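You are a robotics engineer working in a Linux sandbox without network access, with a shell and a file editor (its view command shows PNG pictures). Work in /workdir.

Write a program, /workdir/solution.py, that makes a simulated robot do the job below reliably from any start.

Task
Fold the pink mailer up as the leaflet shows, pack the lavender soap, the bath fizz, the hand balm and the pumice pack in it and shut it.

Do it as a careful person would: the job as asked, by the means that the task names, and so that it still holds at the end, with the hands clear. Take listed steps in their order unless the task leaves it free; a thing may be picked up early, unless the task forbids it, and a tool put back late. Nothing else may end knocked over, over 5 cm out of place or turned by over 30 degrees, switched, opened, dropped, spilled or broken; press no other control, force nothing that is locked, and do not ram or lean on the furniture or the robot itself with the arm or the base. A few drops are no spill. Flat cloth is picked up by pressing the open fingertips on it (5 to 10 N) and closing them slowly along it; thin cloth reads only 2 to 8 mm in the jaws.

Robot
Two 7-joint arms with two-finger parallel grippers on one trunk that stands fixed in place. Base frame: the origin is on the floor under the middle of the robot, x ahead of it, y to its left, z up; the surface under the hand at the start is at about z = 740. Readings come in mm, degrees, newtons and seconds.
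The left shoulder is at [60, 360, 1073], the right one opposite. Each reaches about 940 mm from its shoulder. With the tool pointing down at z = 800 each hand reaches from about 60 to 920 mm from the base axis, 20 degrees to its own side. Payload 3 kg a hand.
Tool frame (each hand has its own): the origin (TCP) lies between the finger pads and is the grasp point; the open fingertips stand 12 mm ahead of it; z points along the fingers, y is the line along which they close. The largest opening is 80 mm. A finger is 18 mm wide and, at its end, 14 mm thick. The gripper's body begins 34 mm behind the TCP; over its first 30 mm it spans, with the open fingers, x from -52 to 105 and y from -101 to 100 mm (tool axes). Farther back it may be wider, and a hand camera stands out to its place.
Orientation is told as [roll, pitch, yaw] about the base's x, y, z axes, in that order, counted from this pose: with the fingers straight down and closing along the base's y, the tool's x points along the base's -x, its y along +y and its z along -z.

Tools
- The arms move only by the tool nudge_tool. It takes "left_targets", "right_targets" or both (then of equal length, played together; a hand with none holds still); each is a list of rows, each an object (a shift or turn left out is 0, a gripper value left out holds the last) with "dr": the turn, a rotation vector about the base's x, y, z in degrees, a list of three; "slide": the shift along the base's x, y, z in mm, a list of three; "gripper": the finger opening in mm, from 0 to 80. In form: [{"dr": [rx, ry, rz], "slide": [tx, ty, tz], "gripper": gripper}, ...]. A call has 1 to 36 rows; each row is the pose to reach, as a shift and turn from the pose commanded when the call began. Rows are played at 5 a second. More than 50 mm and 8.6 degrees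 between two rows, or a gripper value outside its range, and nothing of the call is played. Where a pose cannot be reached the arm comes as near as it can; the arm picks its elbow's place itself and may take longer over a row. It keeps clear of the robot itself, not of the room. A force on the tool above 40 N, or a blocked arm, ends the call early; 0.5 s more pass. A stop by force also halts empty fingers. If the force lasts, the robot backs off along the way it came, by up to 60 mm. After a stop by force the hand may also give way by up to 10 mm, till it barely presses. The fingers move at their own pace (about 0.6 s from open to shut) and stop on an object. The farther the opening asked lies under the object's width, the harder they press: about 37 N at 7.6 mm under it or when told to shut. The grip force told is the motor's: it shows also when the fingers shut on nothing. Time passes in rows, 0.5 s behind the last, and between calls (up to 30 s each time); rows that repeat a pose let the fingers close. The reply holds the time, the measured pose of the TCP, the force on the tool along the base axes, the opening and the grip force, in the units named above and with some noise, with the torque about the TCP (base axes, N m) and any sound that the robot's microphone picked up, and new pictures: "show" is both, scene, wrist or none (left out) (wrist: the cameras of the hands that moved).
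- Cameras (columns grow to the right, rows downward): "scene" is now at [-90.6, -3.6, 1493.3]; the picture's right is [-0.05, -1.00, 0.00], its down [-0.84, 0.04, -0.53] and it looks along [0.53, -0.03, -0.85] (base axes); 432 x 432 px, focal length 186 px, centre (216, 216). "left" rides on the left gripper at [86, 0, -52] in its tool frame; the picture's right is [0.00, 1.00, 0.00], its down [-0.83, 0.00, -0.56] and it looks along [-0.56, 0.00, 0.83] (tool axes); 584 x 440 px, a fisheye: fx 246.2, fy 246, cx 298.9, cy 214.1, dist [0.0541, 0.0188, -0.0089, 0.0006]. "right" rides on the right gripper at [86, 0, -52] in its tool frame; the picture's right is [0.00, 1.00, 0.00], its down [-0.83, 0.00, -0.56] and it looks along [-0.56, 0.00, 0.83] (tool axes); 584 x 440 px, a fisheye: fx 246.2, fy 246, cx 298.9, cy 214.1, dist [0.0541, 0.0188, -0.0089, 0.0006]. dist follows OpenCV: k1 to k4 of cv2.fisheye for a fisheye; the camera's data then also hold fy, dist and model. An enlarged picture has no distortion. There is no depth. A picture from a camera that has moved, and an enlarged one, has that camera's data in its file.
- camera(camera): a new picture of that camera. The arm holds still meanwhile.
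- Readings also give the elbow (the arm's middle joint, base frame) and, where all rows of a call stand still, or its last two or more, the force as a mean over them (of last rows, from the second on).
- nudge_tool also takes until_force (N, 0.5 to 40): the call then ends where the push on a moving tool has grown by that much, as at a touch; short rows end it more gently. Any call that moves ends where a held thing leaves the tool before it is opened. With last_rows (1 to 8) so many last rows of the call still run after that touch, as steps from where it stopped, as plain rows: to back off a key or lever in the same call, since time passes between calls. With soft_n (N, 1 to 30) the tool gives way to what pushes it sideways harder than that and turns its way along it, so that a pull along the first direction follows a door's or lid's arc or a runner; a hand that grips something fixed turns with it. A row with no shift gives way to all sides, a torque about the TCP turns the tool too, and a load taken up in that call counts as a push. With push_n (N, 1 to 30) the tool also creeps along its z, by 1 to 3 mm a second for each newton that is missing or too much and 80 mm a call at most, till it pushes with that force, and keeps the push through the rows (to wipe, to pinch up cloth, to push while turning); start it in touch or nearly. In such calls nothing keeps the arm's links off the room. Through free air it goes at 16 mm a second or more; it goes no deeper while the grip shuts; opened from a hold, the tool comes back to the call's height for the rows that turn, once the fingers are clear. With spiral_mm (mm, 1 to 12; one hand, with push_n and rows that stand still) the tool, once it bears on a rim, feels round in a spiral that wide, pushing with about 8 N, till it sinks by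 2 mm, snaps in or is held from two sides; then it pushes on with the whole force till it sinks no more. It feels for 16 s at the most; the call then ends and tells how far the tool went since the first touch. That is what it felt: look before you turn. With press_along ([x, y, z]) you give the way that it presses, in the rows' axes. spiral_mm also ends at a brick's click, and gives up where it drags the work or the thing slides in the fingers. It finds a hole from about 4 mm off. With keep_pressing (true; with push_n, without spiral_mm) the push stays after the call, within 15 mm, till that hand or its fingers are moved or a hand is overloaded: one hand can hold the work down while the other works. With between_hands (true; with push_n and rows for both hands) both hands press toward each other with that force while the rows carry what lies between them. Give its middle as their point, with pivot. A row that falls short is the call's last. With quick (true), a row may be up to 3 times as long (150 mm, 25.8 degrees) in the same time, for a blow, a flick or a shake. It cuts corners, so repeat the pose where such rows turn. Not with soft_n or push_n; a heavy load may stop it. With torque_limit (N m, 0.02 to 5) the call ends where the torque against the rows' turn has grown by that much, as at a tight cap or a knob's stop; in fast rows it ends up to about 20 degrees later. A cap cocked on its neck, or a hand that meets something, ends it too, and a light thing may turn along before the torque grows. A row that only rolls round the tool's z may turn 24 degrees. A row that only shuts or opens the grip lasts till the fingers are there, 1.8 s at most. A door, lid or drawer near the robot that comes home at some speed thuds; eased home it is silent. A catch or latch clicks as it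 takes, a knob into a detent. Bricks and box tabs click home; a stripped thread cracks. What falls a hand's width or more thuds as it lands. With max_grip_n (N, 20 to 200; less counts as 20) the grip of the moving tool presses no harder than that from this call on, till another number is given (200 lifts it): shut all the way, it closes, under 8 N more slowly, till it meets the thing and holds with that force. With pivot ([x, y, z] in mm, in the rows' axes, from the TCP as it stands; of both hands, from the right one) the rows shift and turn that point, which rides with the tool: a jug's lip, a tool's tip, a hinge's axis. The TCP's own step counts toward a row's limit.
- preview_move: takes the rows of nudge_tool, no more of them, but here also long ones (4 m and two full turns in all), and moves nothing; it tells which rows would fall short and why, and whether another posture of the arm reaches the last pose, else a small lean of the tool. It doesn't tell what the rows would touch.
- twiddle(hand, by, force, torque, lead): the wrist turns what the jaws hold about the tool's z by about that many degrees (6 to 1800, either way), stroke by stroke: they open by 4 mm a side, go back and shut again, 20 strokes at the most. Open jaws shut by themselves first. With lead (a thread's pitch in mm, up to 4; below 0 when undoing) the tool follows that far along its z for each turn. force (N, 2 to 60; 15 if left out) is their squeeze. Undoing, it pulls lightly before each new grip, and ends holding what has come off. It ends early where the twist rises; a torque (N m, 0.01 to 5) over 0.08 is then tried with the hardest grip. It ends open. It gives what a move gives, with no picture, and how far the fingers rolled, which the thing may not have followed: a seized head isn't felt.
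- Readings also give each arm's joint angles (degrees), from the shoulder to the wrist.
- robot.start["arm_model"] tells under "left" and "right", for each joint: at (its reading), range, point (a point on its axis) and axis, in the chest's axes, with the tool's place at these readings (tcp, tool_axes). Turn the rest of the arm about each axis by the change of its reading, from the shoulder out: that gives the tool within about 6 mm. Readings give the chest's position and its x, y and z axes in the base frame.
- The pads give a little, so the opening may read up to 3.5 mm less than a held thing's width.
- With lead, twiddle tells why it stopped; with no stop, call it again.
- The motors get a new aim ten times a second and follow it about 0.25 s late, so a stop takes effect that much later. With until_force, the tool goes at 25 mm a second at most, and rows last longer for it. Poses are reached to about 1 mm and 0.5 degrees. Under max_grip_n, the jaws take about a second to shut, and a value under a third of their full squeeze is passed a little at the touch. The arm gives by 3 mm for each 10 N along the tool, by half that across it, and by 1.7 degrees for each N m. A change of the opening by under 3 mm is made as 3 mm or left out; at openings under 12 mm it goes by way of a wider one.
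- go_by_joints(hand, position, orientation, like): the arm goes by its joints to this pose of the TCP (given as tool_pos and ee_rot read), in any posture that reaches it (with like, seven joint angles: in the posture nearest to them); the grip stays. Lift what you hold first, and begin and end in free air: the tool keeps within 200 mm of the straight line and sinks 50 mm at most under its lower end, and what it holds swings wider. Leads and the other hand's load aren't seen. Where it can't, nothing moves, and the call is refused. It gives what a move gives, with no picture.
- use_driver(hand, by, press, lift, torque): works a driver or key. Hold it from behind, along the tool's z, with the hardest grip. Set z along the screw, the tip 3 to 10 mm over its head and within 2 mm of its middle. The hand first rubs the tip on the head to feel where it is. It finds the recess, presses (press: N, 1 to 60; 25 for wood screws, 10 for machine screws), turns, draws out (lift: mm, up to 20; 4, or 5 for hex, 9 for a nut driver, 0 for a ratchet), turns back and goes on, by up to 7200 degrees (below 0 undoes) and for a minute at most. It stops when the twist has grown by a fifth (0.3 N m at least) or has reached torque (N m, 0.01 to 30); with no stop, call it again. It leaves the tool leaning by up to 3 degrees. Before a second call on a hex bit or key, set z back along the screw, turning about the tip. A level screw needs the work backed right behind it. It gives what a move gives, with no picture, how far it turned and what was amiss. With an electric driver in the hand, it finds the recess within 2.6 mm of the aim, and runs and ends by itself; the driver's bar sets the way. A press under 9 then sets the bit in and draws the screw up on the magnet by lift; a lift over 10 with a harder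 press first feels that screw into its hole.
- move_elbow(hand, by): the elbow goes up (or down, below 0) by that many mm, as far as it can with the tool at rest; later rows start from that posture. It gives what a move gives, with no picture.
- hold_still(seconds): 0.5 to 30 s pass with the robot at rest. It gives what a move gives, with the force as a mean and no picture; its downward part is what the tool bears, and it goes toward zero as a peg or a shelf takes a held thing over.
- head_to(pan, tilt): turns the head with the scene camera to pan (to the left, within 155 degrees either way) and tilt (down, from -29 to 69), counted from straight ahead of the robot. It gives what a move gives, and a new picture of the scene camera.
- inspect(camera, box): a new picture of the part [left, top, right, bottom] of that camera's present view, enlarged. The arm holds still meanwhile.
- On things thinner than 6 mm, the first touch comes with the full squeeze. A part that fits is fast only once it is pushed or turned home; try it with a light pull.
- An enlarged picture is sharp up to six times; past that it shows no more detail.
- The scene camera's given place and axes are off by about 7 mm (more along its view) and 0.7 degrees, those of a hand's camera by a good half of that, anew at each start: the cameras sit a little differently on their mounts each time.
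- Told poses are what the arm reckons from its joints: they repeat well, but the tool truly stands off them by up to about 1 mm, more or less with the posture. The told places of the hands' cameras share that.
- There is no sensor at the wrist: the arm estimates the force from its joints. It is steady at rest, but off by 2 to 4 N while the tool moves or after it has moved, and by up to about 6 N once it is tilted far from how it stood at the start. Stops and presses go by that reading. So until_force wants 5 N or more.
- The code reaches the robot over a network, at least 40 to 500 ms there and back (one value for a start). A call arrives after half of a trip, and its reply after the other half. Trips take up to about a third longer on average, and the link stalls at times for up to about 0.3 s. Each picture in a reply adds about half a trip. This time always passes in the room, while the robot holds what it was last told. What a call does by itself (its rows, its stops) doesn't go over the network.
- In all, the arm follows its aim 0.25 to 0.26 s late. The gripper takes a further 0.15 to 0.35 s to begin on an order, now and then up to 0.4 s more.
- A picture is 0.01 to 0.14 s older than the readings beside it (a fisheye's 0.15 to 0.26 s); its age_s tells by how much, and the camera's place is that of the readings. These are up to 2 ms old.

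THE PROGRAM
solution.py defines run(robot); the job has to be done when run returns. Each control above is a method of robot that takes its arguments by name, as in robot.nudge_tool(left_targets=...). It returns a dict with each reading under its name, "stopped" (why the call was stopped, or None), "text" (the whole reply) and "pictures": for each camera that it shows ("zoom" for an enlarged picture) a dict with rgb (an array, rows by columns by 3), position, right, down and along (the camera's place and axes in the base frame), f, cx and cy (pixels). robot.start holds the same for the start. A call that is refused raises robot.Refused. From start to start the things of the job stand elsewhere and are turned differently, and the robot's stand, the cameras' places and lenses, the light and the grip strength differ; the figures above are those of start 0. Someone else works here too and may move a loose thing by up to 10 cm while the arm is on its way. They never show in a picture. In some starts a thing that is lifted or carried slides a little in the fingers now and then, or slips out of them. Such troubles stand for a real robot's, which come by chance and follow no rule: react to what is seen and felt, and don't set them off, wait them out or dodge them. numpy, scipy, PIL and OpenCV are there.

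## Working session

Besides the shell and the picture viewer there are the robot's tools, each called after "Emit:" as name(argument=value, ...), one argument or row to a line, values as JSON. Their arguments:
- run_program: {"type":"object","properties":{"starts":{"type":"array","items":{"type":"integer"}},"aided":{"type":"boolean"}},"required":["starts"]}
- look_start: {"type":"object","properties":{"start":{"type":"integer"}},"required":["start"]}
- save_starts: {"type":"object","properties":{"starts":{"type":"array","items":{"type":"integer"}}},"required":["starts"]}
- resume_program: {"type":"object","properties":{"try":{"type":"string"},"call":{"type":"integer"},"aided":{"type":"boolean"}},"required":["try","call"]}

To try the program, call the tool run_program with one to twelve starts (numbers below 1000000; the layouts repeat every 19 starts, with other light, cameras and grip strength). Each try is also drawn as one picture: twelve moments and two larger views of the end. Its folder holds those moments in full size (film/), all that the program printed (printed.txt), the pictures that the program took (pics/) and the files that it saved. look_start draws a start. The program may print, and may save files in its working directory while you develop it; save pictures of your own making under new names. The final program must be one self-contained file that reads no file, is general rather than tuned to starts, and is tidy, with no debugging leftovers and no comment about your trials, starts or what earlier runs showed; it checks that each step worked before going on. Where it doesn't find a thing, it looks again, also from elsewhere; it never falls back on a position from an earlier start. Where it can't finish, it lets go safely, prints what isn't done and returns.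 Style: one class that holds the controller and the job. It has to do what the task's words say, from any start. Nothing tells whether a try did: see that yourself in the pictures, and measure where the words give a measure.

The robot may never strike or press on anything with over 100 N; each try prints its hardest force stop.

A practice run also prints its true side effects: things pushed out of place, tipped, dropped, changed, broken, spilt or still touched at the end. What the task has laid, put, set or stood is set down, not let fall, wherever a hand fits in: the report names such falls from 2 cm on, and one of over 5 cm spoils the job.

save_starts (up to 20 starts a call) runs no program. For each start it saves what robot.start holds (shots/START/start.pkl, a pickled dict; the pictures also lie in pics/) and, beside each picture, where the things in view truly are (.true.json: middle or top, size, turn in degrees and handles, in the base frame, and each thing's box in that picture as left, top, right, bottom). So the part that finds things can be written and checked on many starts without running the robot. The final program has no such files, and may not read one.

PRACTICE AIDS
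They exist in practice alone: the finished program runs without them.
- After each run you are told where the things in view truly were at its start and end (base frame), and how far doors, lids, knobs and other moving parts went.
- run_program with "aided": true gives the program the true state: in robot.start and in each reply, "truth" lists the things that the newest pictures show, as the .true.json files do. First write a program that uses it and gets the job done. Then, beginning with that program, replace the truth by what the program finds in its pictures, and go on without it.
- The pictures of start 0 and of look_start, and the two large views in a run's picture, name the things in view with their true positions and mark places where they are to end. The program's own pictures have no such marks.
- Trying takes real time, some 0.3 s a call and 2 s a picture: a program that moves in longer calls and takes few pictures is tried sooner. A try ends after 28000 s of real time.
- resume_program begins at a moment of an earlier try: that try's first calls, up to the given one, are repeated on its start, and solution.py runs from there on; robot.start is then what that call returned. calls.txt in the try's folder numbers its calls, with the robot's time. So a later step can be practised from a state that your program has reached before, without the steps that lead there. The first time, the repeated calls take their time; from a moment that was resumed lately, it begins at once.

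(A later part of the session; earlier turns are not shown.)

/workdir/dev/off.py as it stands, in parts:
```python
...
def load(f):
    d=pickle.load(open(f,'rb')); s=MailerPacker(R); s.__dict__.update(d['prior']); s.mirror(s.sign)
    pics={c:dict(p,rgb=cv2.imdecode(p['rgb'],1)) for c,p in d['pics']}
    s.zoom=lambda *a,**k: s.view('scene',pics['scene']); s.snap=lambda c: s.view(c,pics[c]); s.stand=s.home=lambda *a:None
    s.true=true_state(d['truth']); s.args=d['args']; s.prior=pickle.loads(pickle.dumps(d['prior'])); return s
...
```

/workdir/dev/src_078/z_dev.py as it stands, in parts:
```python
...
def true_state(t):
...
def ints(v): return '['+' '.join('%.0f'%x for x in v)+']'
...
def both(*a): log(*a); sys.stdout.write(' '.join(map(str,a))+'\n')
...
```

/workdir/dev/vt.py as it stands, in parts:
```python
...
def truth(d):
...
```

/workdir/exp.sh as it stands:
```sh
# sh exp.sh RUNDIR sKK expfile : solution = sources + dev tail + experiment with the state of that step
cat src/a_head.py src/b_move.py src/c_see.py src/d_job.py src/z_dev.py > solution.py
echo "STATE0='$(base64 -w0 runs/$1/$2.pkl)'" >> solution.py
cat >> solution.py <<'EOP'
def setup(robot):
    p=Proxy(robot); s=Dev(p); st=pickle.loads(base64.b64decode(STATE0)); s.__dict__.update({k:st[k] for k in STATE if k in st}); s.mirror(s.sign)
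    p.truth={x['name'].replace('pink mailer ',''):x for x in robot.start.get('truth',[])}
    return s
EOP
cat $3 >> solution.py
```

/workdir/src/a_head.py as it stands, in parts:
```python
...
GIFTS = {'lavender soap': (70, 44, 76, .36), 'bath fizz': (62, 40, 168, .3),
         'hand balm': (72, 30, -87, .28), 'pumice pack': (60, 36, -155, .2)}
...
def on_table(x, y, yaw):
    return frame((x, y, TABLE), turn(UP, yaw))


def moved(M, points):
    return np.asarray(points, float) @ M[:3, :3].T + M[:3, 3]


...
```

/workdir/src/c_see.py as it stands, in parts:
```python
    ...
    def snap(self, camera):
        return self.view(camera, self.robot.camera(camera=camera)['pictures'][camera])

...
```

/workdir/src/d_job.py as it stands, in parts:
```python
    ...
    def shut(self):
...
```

```bash
cd /workdir; grep -n "== 11" -A135 runs/081_start63/log.txt | cut -c1-230 | grep -v "let_go\|home:\|squeeze_wing\|bend_tuck\|free_\|take_lid\|tidied\|elbow" | head -110
```

```text
235:== 11 pack the lavender soap call 263 t=466
236-264 t468 pick:780 L[-468 49 90.9] F[-2 1 0] w63.9 box[-0 -2 0 -0]  
237-  spot lavender soap [521 472 0] true[520 470 749 0 0]
238-266 t470 pick:787 L[-469 41 32.0] F[-2 0 1] w63.9 box[-0 -2 0 -0]  
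239-267 t471 pick:788 L[-469 41 7.4] F[-1 1 -1] w63.9 box[-0 -2 0 -0]  
240-268 t473 pick:789 L[-469 41 7.4] F[-1 1 -1] w43.5 box[-0 -2 0 -0]  
241-269 t474 pick:791 L[-469 41 34.4] F[-1 1 -2] w43.5 box[-0 -2 0 -0]  
242-270 t478 pack:846 L[-34 -5 29.8] F[-1 -0 -1] w43.5 box[-0 -2 0 -0] fr=89 ba=90 li=-4 
243-271 t480 pack:847 L[-35 -4 16.6] F[-2 0 -2] w43.5 box[-0 -2 0 -0] fr=89 ba=90 li=-4 
244-272 t481 pack:848 L[-35 -4 16.6] F[-2 0 -1] w50.7 box[-0 -2 0 -0] fr=89 ba=90 li=-4 
245-273 t484 pack:849 L[-199 -24 110.3] F[-1 -0 -1] w50.7 box[-0 -2 0 -0] li=-4 fr=89 ba=90 
247-# f22 pack:851 ok=1 seen 0.85 n479 cpu0.2 at[472 2 270] err[1.3 -0.2 0.1] li=-4/?(0.3)
248-  packed lavender soap True [-35 5 12 0 0]
249-== 12 pack the bath fizz call 277 t=485
250-278 t488 pick:780 L[-467 144 90.4] F[-2 -1 0] w60.5 box[0 -1 0 -0] li=-4 
251-  spot bath fizz [615 472 0] true[614 470 749 0 0]
252-280 t490 pick:787 L[-470 135 32.0] F[1 1 -2] w60.5 box[0 -1 0 -0] li=-4 
253-281 t492 pick:788 L[-470 134 6.7] F[-2 1 -0] w60.5 box[0 -1 0 -0] li=-4 
254-282 t494 pick:789 L[-470 134 6.7] F[-2 1 -0] w38.8 box[0 -1 0 -0] li=-4 
255-283 t494 pick:791 L[-470 135 34.7] F[-1 0 -3] w38.8 box[0 -1 0 -0] li=-4 
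256-284 t499 pack:846 L[35 -5 29.8] F[-2 -0 -0] w38.8 box[0 -2 0 -0] fr=89 ba=90 li=-4 
257-285 t500 pack:847 L[34 -4 15.6] F[-1 -1 -2] w38.8 box[0 -2 0 -0] fr=89 ba=90 li=-4 
258-286 t501 pack:848 L[34 -4 15.8] F[-0 -1 -2] w45.6 box[0 -2 0 -0] fr=89 ba=90 li=-4 
259-287 t504 pack:849 L[-201 -26 109.8] F[-1 1 -1] w45.6 box[0 -2 0 -0] li=-4 fr=89 ba=90 
262-# f23 pack:851 ok=1 seen 0.85 n479 cpu0.2 at[472 2 270] err[1.3 -0.1 0.1] li=-4/?(0.4)
263-  packed bath fizz True [34 6 12 -1 0]
264-== 13 pack the hand balm call 292 t=507
265-293 t511 pick:780 R[472 142 90.9] F[1 -1 -0] w50.3 box[-0 -1 0 -0] li=-4 
266-  spot hand balm [616 -469 0] true[614 -470 749 -180 0]
267-295 t512 pick:787 R[471 133 32.4] F[0 0 -0] w50.3 box[-0 -1 0 -0] li=-4 
268-296 t514 pick:788 R[472 133 7.4] F[1 -0 2] w50.3 box[-0 -1 0 -0] li=-4 
269-297 t516 pick:789 R[472 133 7.4] F[1 -0 2] w28.9 box[-0 -1 0 -0] li=-4 
270-298 t517 pick:791 R[472 133 35.1] F[0 0 -1] w28.9 box[-0 -1 0 -0] li=-4 
271-299 t521 pack:846 R[35 -5 43.1] F[-0 -1 -1] w28.9 box[-0 -2 0 0] fr=89 ba=90 li=-4 
272-300 t522 pack:847 R[34 -4 28.9] F[-0 0 2] w28.9 box[-0 -2 0 0] fr=89 ba=90 li=-4 
273-301 t524 pack:848 R[34 -4 28.9] F[-0 0 2] w35.7 box[-0 -2 0 0] fr=89 ba=90 li=-4 
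274-302 t526 pack:849 R[-200 -25 110.4] F[1 -1 0] w35.7 box[-0 -2 0 0] li=-4 fr=89 ba=90 
276-# f24 pack:851 ok=1 seen 0.87 n479 cpu0.2 at[472 2 270] err[1.3 -0.0 0.1] li=-4/?(0.4)
277-  packed hand balm True [-34 5 30 0 0]
278-== 14 pack the pumice pack call 306 t=528
279-307 t531 pick:780 R[-472 47 89.7] F[-1 -0 0] w55.8 box[0 -1 0 0]  
280-  spot pumice pack [519 -469 0] true[518 -470 749 0 0]
281-309 t532 pick:787 R[-472 37 31.9] F[-1 -1 2] w55.8 box[0 -1 0 0]  
282-310 t534 pick:788 R[-472 37 6.9] F[1 -0 2] w55.8 box[0 -1 0 0]  
283-311 t535 pick:789 R[-472 37 6.8] F[0 -1 2] w34.7 box[0 -1 0 0]  
284-312 t536 pick:791 R[-472 37 34.8] F[0 0 -2] w34.7 box[0 -1 0 0]  
285-313 t540 pack:846 R[-33 -5 42.9] F[-0 0 1] w34.7 box[-0 -2 0 0] fr=89 ba=90 li=-4 
286-314 t541 pack:847 R[-35 -4 28.7] F[1 -0 1] w34.7 box[-0 -2 0 0] fr=89 ba=90 li=-4 
287-315 t542 pack:848 R[-34 -4 28.9] F[1 0 1] w41.5 box[-0 -2 0 0] fr=89 ba=90 li=-4 
288-316 t544 pack:849 R[-200 -26 109.8] F[1 2 0] w41.5 box[-0 -2 0 0] li=-4 fr=89 ba=90 
291-# f25 pack:851 ok=1 seen 0.88 n479 cpu0.2 at[472 2 270] err[1.4 -0.1 0.1] li=-4/?(0.4)
292-  packed pumice pack True [34 5 30 0 0]
293-== 15 crease the wings and the tuck call 321 t=548
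296-324 t556 fold_flaps:1252 L[-72 52 144.6] F[-4 -1 -3] w3.1 box[-0 -0 0 -0] ba=90 fr=89 
313-# f26 fold_flaps:1263 ok=1 seen 0.75 n390 cpu0.7 at[475 5 270] err[1.5 -0.0 -0.1] li=-3/?(0.7) wi+=103/104(0.7) wi-=98/98(0.4)
314-== 16 shut the lid call 344 t=598
315-345 t605 tuck_in:1285 L[-30 72 193.8] F[-1 1 -1] w59.8 R[230 82 105.2] F[1 -1 1] w79.9 box[-0 -2 0 0] tu=55 li=-4 wi-=98 wi+=104 ba=90 
316-346 t608 tuck_in:1287 L[-30 32 158.9] F[-3 3 -0] w59.8 box[0 -2 0 0] tu=74 li=12 wi-=98 wi+=103 ba=91 fr=90 
317-347 t609 tuck_in:1288 L[-30 0 132.2] F[-2 -2 4] w50.0 box[0 -2 0 0] tu=91 li=30 wi-=98 wi+=103 ba=91 fr=90 
318-348 t611 tuck_in:1289 L[-30 -12 121.4] F[-1 -1 3] w42.5 box[1 1 0 -0] tu=95 li=37 wi-=98 fr=90 wi+=103 ba=91 
319-349 t615 tuck_in:1290 R[10 59 42.8] F[1 4 1] w79.9 box[0 0 0 -0] ba=91 tu=97 li=35 wi-=98 wi+=103 
320-350 t618 tuck_in:1291 L[-30 -18 97.7] F[-1 -1 4] w36.0 box[0 -0 0 -0] ba=91 tu=116 li=49 wi-=98 fr=90 wi+=103 NOTE stopped in row 6 (left hand): the held thing left the tool; the commanded pose is now the measured one
321-    q [36 15 2 140 -27 17 -27] [-10 70 57 82 -31 84 -130]
322-351 t620 tuck_in:1291 R[10 58 43.0] F[1 2 1] w79.9 box[0 -1 0 -0] ba=91 tu=115 li=48 wi-=98 fr=90 wi+=103 
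323-352 t621 tuck_in:1291 L[-30 -17 95.6] F[-2 -3 4] w39.4 box[0 -0 0 -0] ba=91 tu=116 li=49 wi-=98 fr=90 wi+=103 
324-353 t623 tuck_in:1292 L[-30 -24 81.6] F[-3 -1 3] w38.8 box[0 -1 0 -0] ba=91 tu=116 li=61 wi-=98 fr=90 
325-354 t625 tuck_in:1293 L[-30 -28 76.5] F[0 -1 2] w39.8 box[0 -2 0 0] ba=91 tu=113 li=65 wi-=98 fr=90 
326-355 t627 tuck_in:1294 R[200 92 64.3] F[-1 0 1] w79.9 box[0 3 0 0] tu=106 li=66 fr=90 wi-=98 ba=91 
327-356 t630 shut:1308 L[-29 -51 73.9] F[-6 -3 22] w57.1 box[0 -7 0 3] tu=100 li=77 fr=88 wi-=98 ba=91 
328-357 t631 shut:1310 L[-28 -50 72.8] F[0 2 0] w57.5 box[-0 -7 0 2] tu=98 li=79 fr=88 wi-=98 ba=90 NOTE stopped in row 6 (left hand): the force on the tool passed its limit at 44 N (the readings are from after the stop); the comm
329-    q [28 17 13 140 -14 21 -37] [-30 61 56 94 -32 87 -142]
330-359 t637 shut:1313 L[-29 -49 132.3] F[-1 0 -2] w57.5 box[-0 -7 0 2] li=79 tu=98 wi-=98 fr=88 
333-# f27 shut:1317 ok=1 seen 0.85 n395 cpu0.3 at[468 5 272] err[0.5 -0.3 0.2] li=79/?(0.9)
334-!! FAILED shut the lid RuntimeError('the lid is not down')
337-# f28 insist:1327 ok=1 seen 0.85 n396 cpu0.2 at[469 5 272] err[0.6 -0.3 0.2] li=79/?(0.9)
338-370 t650 shut:1307 L[-29 -44 154.8] F[-2 0 -1] w57.5 box[-0 -1 0 -0] li=79 tu=98 wi-=98 fr=88 wi+=103 
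339-371 t655 shut:1308 L[-30 -50 73.9] F[-1 1 4] w57.8 box[-1 -0 0 -0] tu=98 li=79 fr=88 wi-=98 ba=90 TOUCH
340-372 t657 shut:1310 L[-30 -50 72.9] F[-3 1 4] w57.5 box[-1 -1 0 -0] tu=97 li=80 fr=88 wi-=98 ba=90 TOUCH
341-374 t662 shut:1313 L[-30 -51 132.4] F[-2 -0 -3] w57.5 box[-1 -1 0 0] li=80 tu=97 fr=88 wi-=98 wi+=103 
344-# f29 shut:1317 ok=1 seen 0.86 n397 cpu0.3 at[468 5 272] err[0.3 -0.4 -0.0] li=80/?(0.9)
345-!! FAILED shut the lid RuntimeError('the lid is not down')
348-# f30 insist:1327 ok=1 seen 0.87 n399 cpu0.2 at[468 5 273] err[0.3 -0.3 0.0] li=80/?(0.9)
349-385 t673 shut:1307 L[-29 -44 155.5] F[-1 0 -1] w57.5 box[-0 -0 0 -0] li=80 tu=97 wi-=98 fr=88 wi+=103 
350-386 t678 shut:1308 L[-29 -51 72.4] F[-2 -1 4] w57.5 box[-0 -0 0 -0] tu=97 fr=88 li=80 wi-=98 ba=90 TOUCH
351-387 t680 shut:1310 L[-28 -51 71.6] F[-1 0 2] w57.5 box[-0 -0 0 -0] tu=97 fr=88 li=81 wi-=98 ba=90 TOUCH
352-389 t686 shut:1313 L[-30 -51 130.5] F[-2 1 -2] w57.5 box[-0 -0 0 -0] li=81 tu=97 fr=88 wi-=98 ba=90 
355-# f31 shut:1317 ok=1 seen 0.88 n399 cpu0.2 at[468 5 273] err[0.3 -0.4 0.0] li=81/?(0.9)
356-!! FAILED shut the lid RuntimeError('the lid is not down')
359-# f32 insist:1327 ok=1 seen 0.88 n396 cpu0.2 at[468 5 273] err[0.3 -0.3 0.0] li=81/?(0.9)
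360-400 t696 shut:1307 L[-30 -44 154.7] F[-1 1 -2] w57.5 box[-0 -0 0 -0] li=81 tu=97 fr=88 wi-=98 wi+=103 
361-401 t701 shut:1308 L[-30 -52 70.9] F[-6 -2 16] w57.1 box[-0 -0 0 -0] tu=96 fr=88 li=81 wi-=98 ba=90 
362-402 t703 shut:1310 L[-29 -51 69.6] F[-4 1 3] w57.8 box[-0 -0 0 -0] tu=95 fr=88 li=82 wi-=98 ba=90 TOUCH
363-404 t708 shut:1313 L[-29 -52 128.5] F[0 -0 -2] w57.5 box[-0 -1 0 -0] li=82 tu=96 fr=88 wi-=98 ba=90 
366-# f33 shut:1317 ok=1 seen 0.88 n397 cpu0.3 at[468 5 273] err[0.6 -0.3 0.0] li=81/?(0.9)
367-!! FAILED shut the lid RuntimeError('the lid is not down')
370-# f34 insist:1327 ok=1 seen 0.87 n399 cpu0.2 at[468 5 273] err[0.5 -0.3 0.0] li=82/?(0.9)
```

```bash
cd /workdir; for s in 59 63 68 72; do echo "--- $s"; grep -B2 -A1 "passed its limit" runs/081_start$s/log.txt | grep -v FAILED | cut -c1-250; done; grep -h "packed" runs/081*/log.txt runs/078*/log.txt | sort | awk '{print}' | cut -c1-80 | awk '{k=$2" "$3; a[k]=a[k]" "$5" "$6" "$7" "$8" "$9} END{for(k in a) print k, a[k]}'
```

```text
--- 59
 80 t99 get_under_front:968 R[-11 70 13.9] F[-1 1 2] w79.9 box[-0 1 1 -0]  
 81 t102 prise_base:946 L[-28 -132 8.4] F[-1 -3 -2] w0.0 box[-1 1 1 -0]  
 82 t104 prise_base:947 L[-28 -132 0.6] F[-0 -2 -2] w0.0 box[-1 1 1 -0]  NOTE stopped in row 7 (left hand): the force on the tool passed its limit at 40 N (the readings are from after the stop); the commanded pose is now the measured one
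    q [15 22 5 152 -18 6 36] [6 38 40 132 67 -5 -115]
--- 63
 93 t144 get_under_front:976 R[-11 2 59.8] F[0 2 1] w79.9 box[0 2 23 -0] fr=3 ba=25 
 94 t148 get_under_front:978 R[-9 1 9.5] F[-2 -4 21] w79.9 L[34 -90 25.4] F[-1 -2 -6] w0.0 box[1 -2 4 0] fr=41 ba=20 
 95 t151 pin_front:991 L[34 -52 47.8] F[-0 -4 -4] w0.0 q[-41 51 56] box[2 14 2 1] fr=81 ba=16 NOTE stopped in row 14 (right hand): the force on the tool passed its limit at 40 N (the readings are from after the stop); the commanded pose is now the me
    q [-41 51 56 130 -2 27 -78] [13 42 31 126 27 2 -81]
 96 t153 let_go:461 L[34 -52 47.4] F[-0 -4 -5] w15.6 box[-0 17 1 0] fr=79 ba=17 
--
119 t193 get_under_front:976 R[-10 2 60.1] F[-1 2 0] w79.9 box[-0 4 20 0] fr=44 ba=22 
120 t197 get_under_front:978 R[-10 3 7.0] F[-3 0 14] w79.6 L[34 -90 26.2] F[-1 -2 -2] w0.0 box[-0 -4 0 -0] fr=50 ba=14 
121 t200 pin_front:991 L[33 -70 43.9] F[-1 -2 -4] w0.0 q[15 28 5] box[0 9 2 1] fr=67 ba=16 NOTE stopped in row 9 (right hand): the force on the tool passed its limit at 40 N (the readings are from after the stop); the commanded pose is now the measur
    q [15 28 5 127 65 41 -125] [14 40 30 126 38 2 -92]
122 t201 let_go:461 L[33 -69 44.0] F[0 -2 -4] w15.6 box[-2 10 2 -1] fr=67 ba=16 
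--
355 t627 tuck_in:1294 R[200 92 64.3] F[-1 0 1] w79.9 box[0 3 0 0] tu=106 li=66 fr=90 wi-=98 ba=91 
356 t630 shut:1308 L[-29 -51 73.9] F[-6 -3 22] w57.1 box[0 -7 0 3] tu=100 li=77 fr=88 wi-=98 ba=91 
357 t631 shut:1310 L[-28 -50 72.8] F[0 2 0] w57.5 box[-0 -7 0 2] tu=98 li=79 fr=88 wi-=98 ba=90 NOTE stopped in row 6 (left hand): the force on the tool passed its limit at 44 N (the readings are from after the stop); the commanded pose is now the me
    q [28 17 13 140 -14 21 -37] [-30 61 56 94 -32 87 -142]
--- 68
 72 t110 get_under_front:968 L[-10 70 14.7] F[-3 -2 -1] w79.9 box[0 -1 1 -0]  
 73 t114 prise_base:946 R[-28 -132 7.0] F[0 -0 -2] w0.0 box[-0 -1 1 -0]  
 74 t116 prise_base:947 R[-28 -132 0.4] F[1 -0 -1] w0.0 box[-0 -1 1 -0]  NOTE stopped in row 7 (right hand): the force on the tool passed its limit at 40 N (the readings are from after the stop); the commanded pose is now the measured one
    q [8 36 36 132 64 -1 -113] [32 22 -4 152 17 6 12]
--
108 t210 take_front:1035 L[-73 -56 25.3] F[-1 0 -0] w34.0 box[-0 -1 0 0] fe-=-13 fr=89 ba=80 li=-12 fe+=-13 
109 t211 take_front:1037 L[-73 -56 25.5] F[-1 -0 -0] w3.0 box[0 -3 1 0] fe-=-13 fr=87 ba=79 li=-12 fe+=-13 
110 t216 turn_round:1051 L[-36 107 25.4] F[-1 -0 0] w3.0 box[13 32 1 -92] fe-=-13 fr=90 ba=77 li=-12 fe+=-13 NOTE stopped in row 16 (left hand): the force on the tool passed its limit at 40 N (the readings are from after the stop); the commanded pose
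    q [-22 40 53 137 -64 35 -7] [-2 -12 -11 141 -3 50 -12]
--- 72
 34 t49 let_go:458 R[-298 256 80.1] F[0 -1 0] w0.0 box[0 1 0 -0]  
 35 t51 let_go:459 R[-298 255 18.2] F[2 -0 4] w0.0 box[0 1 0 -0]  NOTE stopped in row 4 (right hand): the force on the tool passed its limit at 40 N (the readings are from after the stop); the commanded pose is now the measured one
    q [-3 13 -10 143 5 25 -17] [8 29 2 131 -3 20 64]
--
199 t389 latch_side:1182 L[93 -9 17.6] F[-2 0 -2] w16.4 box[-3 1 1 -0] in-=105 to-=70 fr=82 
200 t391 latch_side:1183 L[93 -9 17.1] F[-2 -3 19] w16.4 box[-3 1 0 -0] in-=104 to-=71 fr=82 
201 t392 latch_side:1187 L[94 -10 17.6] F[-2 -0 -2] w9.2 box[-2 1 1 -0] in-=111 to-=69 fr=82 NOTE stopped in row 3 (left hand): the force on the tool passed its limit at 40 N (the readings are from after the stop); the commanded pose is now the measu
    q [-9 32 35 136 -49 24 68] [-58 69 69 139 -45 11 -56]
hand balm  [525 147 9 2 0] [-32 4 30 0 0] [-33 4 30 -0 0] [-33 5 30 0 0] [-33 5 30 0 0] [-33 5 30 0 0] [-33 6 30 0 0] [-34 2 30 -0 0] [-34 4 30 0 0] [-34 4 30 0 0] [-34 4 30 0 0] [-34 4 30 0 0] [-34 4 30 0 0] [-34 5 30 -0 0] [-34 5 30 -0 0] [-34 5 30 0 0] [-34 5 30 0 0] [-34 5 30 0 0] [-34 6 30 -0 0] [-34 6 30 -0 0] [-34 6 30 0 0] [-34 7 30 -0 0] [-35 1 30 0 0] [-35 5 30 0 0] [-35 6 30 0 0]
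pumice pack  [33 4 30 0 0] [33 5 30 0 0] [33 5 30 0 0] [33 7 30 0 0] [34 3 30 0 0] [34 4 30 -0 0] [34 4 30 0 0] [34 5 30 -0 0] [34 5 30 -1 0] [34 5 30 0 0] [34 5 30 0 0] [34 6 30 -0 0] [34 6 30 -0 0] [34 6 30 -0 0] [34 6 30 0 0] [35 3 30 -0 0] [35 3 30 0 0] [35 4 30 -0 0] [35 4 30 0 0] [35 4 30 0 0] [35 5 30 0 0] [35 5 30 0 0] [35 6 30 0 0] [36 6 30 0 0]
lavender soap  [-419 99 9 -2 0] [-526 64 9 1 0] [-32 3 12 0 0] [-32 4 12 -0 0] [-33 5 12 -0 0] [-33 5 12 0 0] [-33 5 12 1 0] [-33 6 12 -0 0] [-33 6 12 0 0] [-33 6 12 0 0] [-33 6 12 0 0] [-33 6 12 0 0] [-34 3 12 -1 0] [-34 4 12 0 0] [-34 5 12 -0 0] [-34 5 12 -0 0] [-34 5 12 0 0] [-34 6 12 -0 0] [-34 6 12 0 0] [-35 3 12 0 0] [-35 4 12 0 0] [-35 4 12 0 0] [-35 5 12 0 0] [-35 6 12 0 0] [-35 7 12 0 0] [-36 5 12 0 0]
bath fizz  [-303 21 9 0 0] [-467 48 9 -5 0] [33 3 12 -0 0] [33 3 12 0 0] [33 4 12 -0 0] [33 4 12 0 0] [33 5 12 -1 0] [33 5 12 0 0] [33 6 12 0 0] [34 3 12 -1 0] [34 4 12 0 0] [34 5 12 -0 0] [34 5 12 -0 0] [34 5 12 -1 0] [34 5 12 0 0] [34 6 12 -1 0] [34 7 12 0 0] [34 7 12 1 0] [35 3 12 -0 0] [35 4 12 0 0] [35 5 12 -0 0] [35 5 12 -1 0] [35 5 12 0 0] [35 5 12 0 0] [35 6 12 0 0] [35 6 12 0 0]
```

```bash
cd /workdir; python3 - <<'E'
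import pickle,glob,sys,numpy as np,cv2
sys.path.insert(0,'.')
ims=[]
for f in ('f24_pack','f25_pack','f26_fold_flaps','f27_shut','f34_insist'):
    d=pickle.load(open(f'runs/081_start63/{f}.pkl','rb'))
    print(f,{k:(v['centre'],v.get('yaw'),v.get('tilt')) for k,v in d['truth'].items() if k in('hand balm','pumice pack','bath fizz','lavender soap','pink mailer')})
    im=cv2.imdecode(d['pics'][0][1]['rgb'],1)[...,::-1]; ims.append(cv2.resize(im,(500,500)))
cv2.imwrite('pics/c63.png',np.hstack(ims[1:4]))
E
```

```text
f24_pack {'pink mailer': ([471.0, 2.0, 741.0], -90.0, 0), 'lavender soap': ([476.0, 37.0, 752.0], 0.0, 0), 'bath fizz': ([477.0, -32.0, 752.0], -1.0, 0), 'hand balm': ([476.0, 36.0, 770.0], 180.0, 0), 'pumice pack': ([518.0, -470.0, 749.0], 0.0, 0)}
f25_pack {'pink mailer': ([471.0, 2.0, 741.0], -90.0, 0), 'lavender soap': ([476.0, 37.0, 752.0], 0.0, 0), 'bath fizz': ([477.0, -32.0, 752.0], -1.0, 0), 'hand balm': ([476.0, 36.0, 770.0], 180.0, 0), 'pumice pack': ([476.0, -32.0, 770.0], 0.0, 0)}
f26_fold_flaps {'pink mailer': ([474.0, 5.0, 741.0], -90.0, 0), 'lavender soap': ([476.0, 37.0, 752.0], 1.0, 0), 'bath fizz': ([477.0, -31.0, 752.0], -1.0, 0), 'hand balm': ([477.0, 36.0, 770.0], -178.0, 0), 'pumice pack': ([478.0, -31.0, 770.0], 1.0, 0)}
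f27_shut {'pink mailer': ([468.0, 5.0, 741.0], -88.0, 0), 'lavender soap': ([475.0, 38.0, 752.0], 4.0, 0), 'bath fizz': ([472.0, -29.0, 752.0], 3.0, 0), 'hand balm': ([450.0, 38.0, 779.0], -178.0, 35), 'pumice pack': ([472.0, -29.0, 770.0], 5.0, 0)}
f34_insist {'pink mailer': ([468.0, 6.0, 741.0], -87.0, 0), 'lavender soap': ([481.0, 38.0, 752.0], 3.0, 0), 'bath fizz': ([472.0, -29.0, 752.0], 3.0, 0), 'hand balm': ([449.0, 38.0, 775.0], -177.0, 40), 'pumice pack': ([472.0, -29.0, 770.0], 5.0, 0)}
```

View /workdir/pics/c63.png

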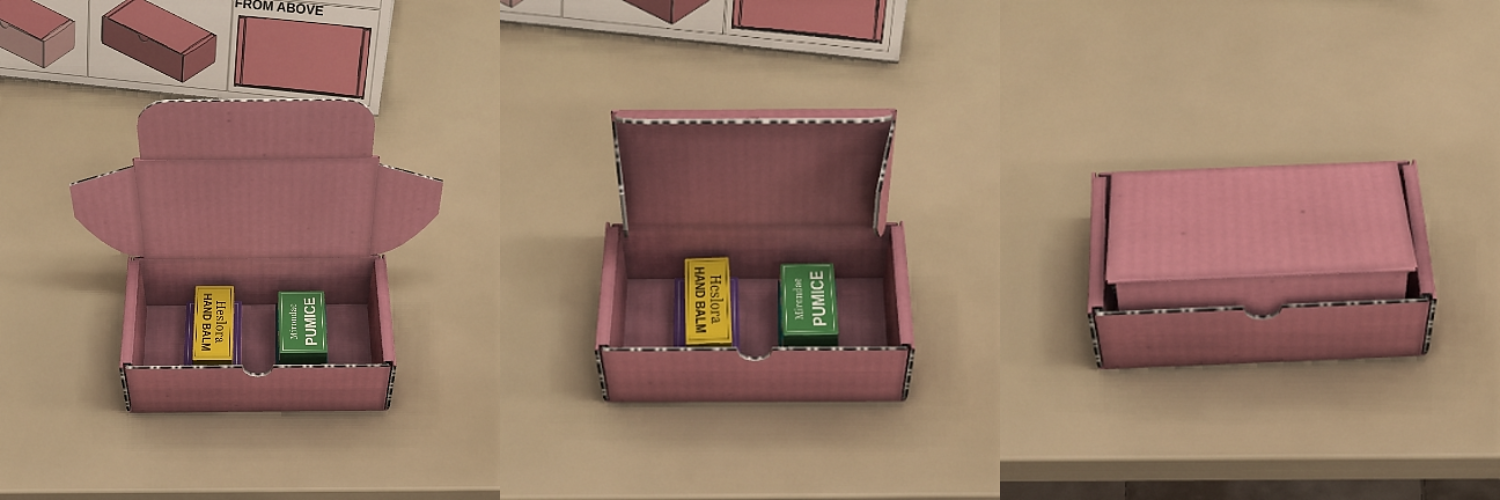

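```bash
cd /workdir; ls runs/081_start63/film runs/081_start63/pics | tail -50 | tr '\n' ' '; cat runs/081_start63/printed.txt | tail -5; grep -n "shut:\|tuck_in:129[34]" runs/081_start5[79]/log.txt runs/081_start6[567]/log.txt | cut -c1-170
```

```text
412_right.json 412_right.png 415_zoom.json 415_zoom.png 416_left.json 416_left.png 417_right.json 417_right.png 425_zoom.json 425_zoom.png 426_left.json 426_left.png 427_right.json 427_right.png 430_zoom.json 430_zoom.png 431_left.json 431_left.png 432_right.json 432_right.png 441_zoom.json 441_zoom.png 442_left.json 442_left.png 443_right.json 443_right.png 446_zoom.json 446_zoom.png 447_left.json 447_left.png 448_right.json 448_right.png 456_zoom.json 456_zoom.png 457_left.json 457_left.png 458_right.json 458_right.png 462_zoom.json 462_zoom.png 463_left.json 463_left.png 464_right.json 464_right.png 472_zoom.json 472_zoom.png 473_left.json 473_left.png 474_right.json 474_right.png Could not shut the lid: the lid is not down
Could not shut the lid: the lid is not down
Could not shut the lid: the lid is not down
Not done: shut the lid
t=738
runs/081_start57/log.txt:276:302 t526 tuck_in:1293 L[-29 -28 77.7] F[3 -1 4] w38.4 box[-1 -1 0 0] ba=91 tu=113 li=65 wi-=98 fr=90 
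runs/081_start57/log.txt:277:303 t528 tuck_in:1294 R[200 91 64.4] F[-0 -1 -2] w79.8 box[-1 2 0 0] tu=106 li=66 fr=90 wi-=98 ba=91 
runs/081_start57/log.txt:278:304 t531 shut:1308 L[-30 -53 64.4] F[2 -0 3] w58.3 box[-1 -8 0 3] tu=94 li=86 fr=89 wi-=98 ba=91 
runs/081_start57/log.txt:279:305 t533 shut:1310 L[-30 -53 57.4] F[-2 -4 14] w57.6 box[-1 -8 0 3] fr=89 tu=88 li=92 wi-=98 ba=91 
runs/081_start57/log.txt:280:307 t538 shut:1313 L[-30 -54 111.3] F[3 -1 2] w58.1 box[-1 -8 0 3] li=92 fr=89 tu=88 wi-=98 ba=91 
runs/081_start57/log.txt:283:# f23 shut:1317 ok=1 seen 0.76 n422 cpu0.3 at[468 10 272] err[0.3 -0.9 -0.1] li=84/?(0.6)
runs/081_start59/log.txt:274:300 t498 tuck_in:1293 L[-29 -29 78.3] F[-2 -6 2] w40.8 box[-1 -1 0 -0] ba=91 tu=106 li=65 fr=89 wi-=98 
runs/081_start59/log.txt:275:301 t501 tuck_in:1294 R[200 92 64.5] F[0 0 0] w79.9 box[-1 2 0 -0] tu=105 li=66 fr=89 wi-=98 ba=91 
runs/081_start59/log.txt:276:302 t503 shut:1308 L[-29 -53 65.7] F[-2 -0 2] w58.3 box[-2 -3 0 1] tu=94 fr=89 li=85 wi-=98 ba=91 
runs/081_start59/log.txt:277:303 t505 shut:1310 L[-29 -53 57.6] F[-4 -5 12] w57.8 box[-2 -3 0 1] fr=89 tu=88 li=92 wi-=98 ba=91 
runs/081_start59/log.txt:278:305 t511 shut:1313 L[-29 -54 112.6] F[-3 -1 -2] w58.1 box[-2 -3 0 1] li=92 fr=89 tu=88 wi-=98 ba=91 
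runs/081_start59/log.txt:281:# f23 shut:1317 ok=1 seen 0.61 n413 cpu0.3 at[468 6 267] err[1.8 0.8 -0.0] li=83/?(0.2)
runs/081_start65/log.txt:276:302 t513 tuck_in:1293 L[-29 -28 78.4] F[-1 -1 4] w38.6 box[-0 0 0 -1] ba=91 tu=108 li=65 fr=90 wi-=98 
runs/081_start65/log.txt:277:303 t516 tuck_in:1294 R[199 92 64.1] F[0 5 4] w79.9 box[-1 2 0 -1] tu=105 li=66 fr=90 wi-=98 ba=91 
runs/081_start65/log.txt:278:304 t519 shut:1308 L[-30 -53 65.1] F[-4 -1 3] w58.3 box[-2 1 0 0] tu=94 fr=89 li=86 wi-=98 ba=91 
runs/081_start65/log.txt:279:305 t520 shut:1310 L[-30 -53 57.4] F[-3 -5 13] w57.8 box[-2 1 0 0] fr=89 tu=88 li=92 wi-=98 ba=91 
runs/081_start65/log.txt:280:307 t526 shut:1313 L[-31 -54 112.7] F[-1 0 0] w58.3 box[-2 1 0 0] li=92 fr=89 tu=88 wi-=98 
runs/081_start65/log.txt:283:# f23 shut:1317 ok=1 seen 0.72 n430 cpu0.2 at[472 2 -93] err[0.5 -0.2 0.1] li=84/?(0.5)
runs/081_start66/log.txt:273:300 t516 tuck_in:1293 L[-30 -28 78.5] F[1 -0 3] w39.8 box[-1 -0 0 -0] ba=91 tu=108 li=65 fr=90 wi-=98 
runs/081_start66/log.txt:274:301 t518 tuck_in:1294 R[200 92 64.7] F[-3 1 0] w79.6 box[-2 2 0 -0] tu=105 li=66 fr=89 wi-=98 ba=91 
runs/081_start66/log.txt:275:302 t520 shut:1308 L[-30 -53 65.9] F[1 1 2] w57.8 box[-2 -1 0 1] tu=94 fr=89 li=85 wi-=98 ba=91 
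runs/081_start66/log.txt:276:303 t522 shut:1310 L[-30 -53 57.8] F[-3 -3 13] w57.1 box[-2 -1 0 1] fr=89 tu=88 li=92 wi-=98 ba=91 
runs/081_start66/log.txt:277:305 t528 shut:1313 L[-30 -54 113.0] F[2 -0 -1] w57.5 box[-2 -1 0 1] li=92 fr=89 tu=88 wi-=98 
runs/081_start66/log.txt:280:# f23 shut:1317 ok=1 seen 0.68 n429 cpu0.3 at[478 2 -88] err[2.2 -1.5 0.1] li=83/?(0.6)
runs/081_start67/log.txt:267:294 t528 tuck_in:1293 L[-29 -29 78.4] F[-2 -2 3] w40.7 box[1 1 0 -0] ba=91 tu=106 li=65 fr=90 wi-=99 
runs/081_start67/log.txt:268:295 t530 tuck_in:1294 R[200 92 64.8] F[-3 1 -1] w79.9 box[-0 3 0 -1] tu=105 li=65 fr=89 wi-=99 ba=91 
runs/081_start67/log.txt:269:296 t533 shut:1308 L[-30 -53 65.1] F[-2 -1 3] w57.8 box[-0 -8 0 2] tu=94 li=85 fr=89 wi-=99 ba=91 
runs/081_start67/log.txt:270:297 t534 shut:1310 L[-30 -53 57.4] F[-4 -4 13] w57.3 box[-0 -8 0 2] fr=89 tu=88 li=92 wi-=99 ba=91 
runs/081_start67/log.txt:271:299 t540 shut:1313 L[-30 -54 113.1] F[-1 1 2] w58.0 box[-0 -8 0 2] li=92 fr=89 tu=88 wi-=99 ba=91 
runs/081_start67/log.txt:274:# f23 shut:1317 ok=1 seen 0.74 n402 cpu0.3 at[444 5 -88] err[0.9 -0.4 -0.5] li=84/?(0.8)
```

```bash
cd /workdir; cat > dev/e3.py <<'E'
def run(robot):
    s=setup(robot); s.scene=s.snap('scene')
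    old=s.send
    def send(rows,options):
        n=max(map(len,rows.values())); r=None
        r=old(rows,options)
        tp,tf=true_state(s.robot.truth)
        if tp is not None:
            both(s.robot.calls,'li',tf.get('lid'),'tu',tf.get('tuck'),ints(tp),*['%s%s'%(k[:4],ints([*moved(np.linalg.inv(on_table(*tp)),s.robot.truth[k]['centre']),s.robot.truth[k].get('tilt',0)])) for k in GIFTS if k in s.robot.truth])
        return r
    s.send=send
    try: s.shut()
    except RuntimeError as e: both(e)
E
sh exp.sh 081_start63 s16 dev/e3.py
```

```text
(no output)
```

Emit:
resume_program(
  try="081_start63",
  call=344,
  aided=true,
)

```text
start 63: the program ran to its end; ended at 648 s after 39 calls; force stops 8, the hardest at 43 N; side effects: none; picture: runs/082_start63/film.png
truly, at the start (base frame, mm): pink mailer middle [506.0, 132.0, 741.0], turned 100.0 degrees; lavender soap middle [560.0, 363.0, 749.0], turned -62.0 degrees; pink mailer inside top [502.0, 131.0, 743.0], turned 100.0 degrees; bath fizz middle [647.0, 332.0, 749.0], turned -91.0 degrees; hand balm middle [467.0, -217.0, 749.0], turned -176.0 degrees; pumice pack middle [583.0, -283.0, 749.0], turned 5.0 degrees; pink mailer left inner wall middle [539.0, -57.0, 741.0], turned to -0.0 degrees (shut 90.0, open 0.0); pink mailer left wall top middle [534.0, -26.0, 741.0], turned to -0.0 degrees (shut 90.0, open 0.0); pink mailer left front ear middle [604.0, 30.0, 741.0], turned to -0.0 degrees (shut 90.0, open 0.0); pink mailer left outer wall middle [528.0, 6.0, 741.0], turned to -0.0 degrees (shut 90.0, open 0.0); pink mailer right inner wall middle [473.0, 320.0, 741.0], turned to -0.0 degrees (shut 90.0, open 0.0); pink mailer right wall top middle [479.0,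 289.0, 741.0], turned to -0.0 degrees (shut 90.0, open 0.0); pink mailer right outer wall middle [484.0, 257.0, 741.0], turned to -0.0 degrees (shut 90.0, open 0.0); pink mailer right back ear middle [408.0, 234.0, 741.0], turned to 0.0 degrees (shut 90.0, open 0.0); mailer leaflet middle [873.0, 81.0, 873.0], turned -99.0 degrees; pink mailer right front ear middle [564.0, 261.0, 741.0], turned to -0.0 degrees (shut 90.0, open 0.0)
truly, at the end (base frame, mm): pink mailer middle [583.0, 157.0, 745.0], turned 118.0 degrees; pink mailer inside top [579.0, 155.0, 746.0], turned 118.0 degrees; bath fizz middle [477.0, -26.0, 749.0], turned 2.0 degrees; hand balm middle [562.0, 221.0, 757.0], turned 154.0 degrees; pumice pack middle [478.0, -30.0, 789.0], turned 4.0 degrees; pink mailer right lid wing middle [395.0, 181.0, 772.0], turned to 0.1 degrees (shut 90.0, open 0.0); pink mailer tuck flap middle [381.0, 52.0, 791.0], turned to 0.1 degrees (shut 90.0, open 0.0); pink mailer lid middle [446.0, 86.0, 772.0], turned to -2.7 degrees (shut 90.0, open 0.0); pink mailer right back ear middle [460.0, 225.0, 750.0], turned to 0.1 degrees (shut 90.0, open 0.0); pink mailer back wall middle [513.0, 121.0, 750.0], turned to 21.8 degrees (shut 90.0, open 0.0); pink mailer right outer wall middle [524.0, 270.0, 746.0], turned to 0.9 degrees (shut 90.0, open 0.0); pink mailer right wall top middle [509.0, 299.0, 746.0], turned to 0.7 degrees (shut 90.0, open 0.0); pink mailer right inner wall middle [494.0, 327.0, 747.0], turned to 0.5 degrees (shut 90.0, open 0.0); pink mailer right front ear middle [583.0, 290.0, 775.0], turned to -1.1 degrees (shut 90.0, open 0.0); pink mailer left lid wing middle [495.0, -10.0, 772.0], turned to -0.9 degrees (shut 90.0, open 0.0); pink mailer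 front wall middle [637.0, 185.0, 776.0], turned to 66.3 degrees (shut 90.0, open 0.0)
truly, parts that move: pink mailer left inner wall turns from 90 (shut) to 0 (open) degrees: -0 at the start, -0.8 to -0 on the way, -0.4 at the end; pink mailer left wall top turns from 90 (shut) to 0 (open) degrees: -0 at the start, -1 to -0 on the way, -0.3 at the end; pink mailer left front ear turns from 90 (shut) to 0 (open) degrees: -0 at the start, -2.1 to 0.1 on the way, -1.2 at the end; pink mailer left outer wall turns from 90 (shut) to 0 (open) degrees: -0 at the start, -0.2 to 3.2 on the way, 0.4 at the end; pink mailer right inner wall turns from 90 (shut) to 0 (open) degrees: -0 at the start, -0 to 0.5 on the way, 0.5 at the end; pink mailer right wall top turns from 90 (shut) to 0 (open) degrees: -0 at the start, -0 to 0.7 on the way, 0.7 at the end; pink mailer right outer wall turns from 90 (shut) to 0 (open) degrees: -0 at the start, -0 to 3.3 on the way, 0.9 at the end; pink mailer right back ear turns from 90 (shut) to 0 (open) degrees: 0 at the start, 0 to 0.1 on the way, 0.1 at the end
2 li -2.6 tu 0.1 [583 157 118] lave[-55 148 9 0] bath[-113 179 9 0] hand[66 -11 17 4] pumi[-117 180 49 15]
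3 li -2.6 tu 0.1 [583 157 118] lave[-55 148 9 0] bath[-113 179 9 0] hand[67 -11 17 4] pumi[-117 180 49 15]
4 li -2.6 tu 0.1 [583 157 118] lave[-55 148 9 0] bath[-113 179 9 0] hand[67 -11 17 4] pumi[-117 180 49 15]
5 li -2.6 tu 0.1 [583 157 118] lave[-55 148 9 0] bath[-113 179 9 0] hand[66 -11 17 4] pumi[-117 180 49 15]
6 li -2.6 tu 0.1 [583 157 118] lave[-55 148 9 0] bath[-113 179 9 0] hand[67 -11 17 4] pumi[-117 180 49 15]
7 li -2.6 tu 0.1 [583 157 118] lave[-55 148 9 0] bath[-113 179 9 0] hand[67 -11 17 4] pumi[-117 180 49 15]
8 li -2.6 tu 0.1 [583 157 118] lave[-55 148 9 0] bath[-113 179 9 0] hand[67 -11 17 4] pumi[-117 180 49 15]
9 li -2.6 tu 0.1 [583 157 118] lave[-55 148 9 0] bath[-113 179 9 0] hand[67 -11 17 4] pumi[-117 180 49 15]
10 li -2.6 tu 0.1 [583 157 118] lave[-55 148 9 0] bath[-113 179 9 0] hand[67 -11 17 4] pumi[-117 180 49 15]
11 li -2.6 tu 0.1 [583 157 118] lave[-55 148 9 0] bath[-113 179 9 0] hand[67 -11 17 4] pumi[-117 180 49 15]
12 li -2.6 tu 0.1 [583 157 118] lave[-55 149 9 0] bath[-113 179 9 0] hand[67 -9 18 6] pumi[-117 181 48 14]
14 li -2.7 tu 0.1 [583 157 118] lave[-55 148 9 0] bath[-113 178 9 0] hand[66 -11 17 4] pumi[-117 179 49 15]
15 li None tu None [583 157 118] lave[-54 148 9 0] bath[-113 179 9 0] hand[67 -11 17 4] pumi[-117 180 49 15]
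20 li -2.7 tu 0.1 [583 157 118] lave[-55 148 9 0] bath[-113 179 9 0] hand[67 -11 17 4] pumi[-117 180 49 15]
25 li -2.7 tu 0.1 [583 157 118] lave[-55 148 9 0] bath[-113 179 9 0] hand[67 -11 17 4] pumi[-117 180 49 15]
30 li None tu None [583 157 118] bath[-113 179 9 0] hand[67 -11 17 4] pumi[-117 180 49 15]
35 li -2.7 tu 0.1 [583 157 118] lave[-55 148 9 0] bath[-113 179 9 0] hand[67 -11 17 4] pumi[-117 179 49 15]
the mailer is not to be seen
```

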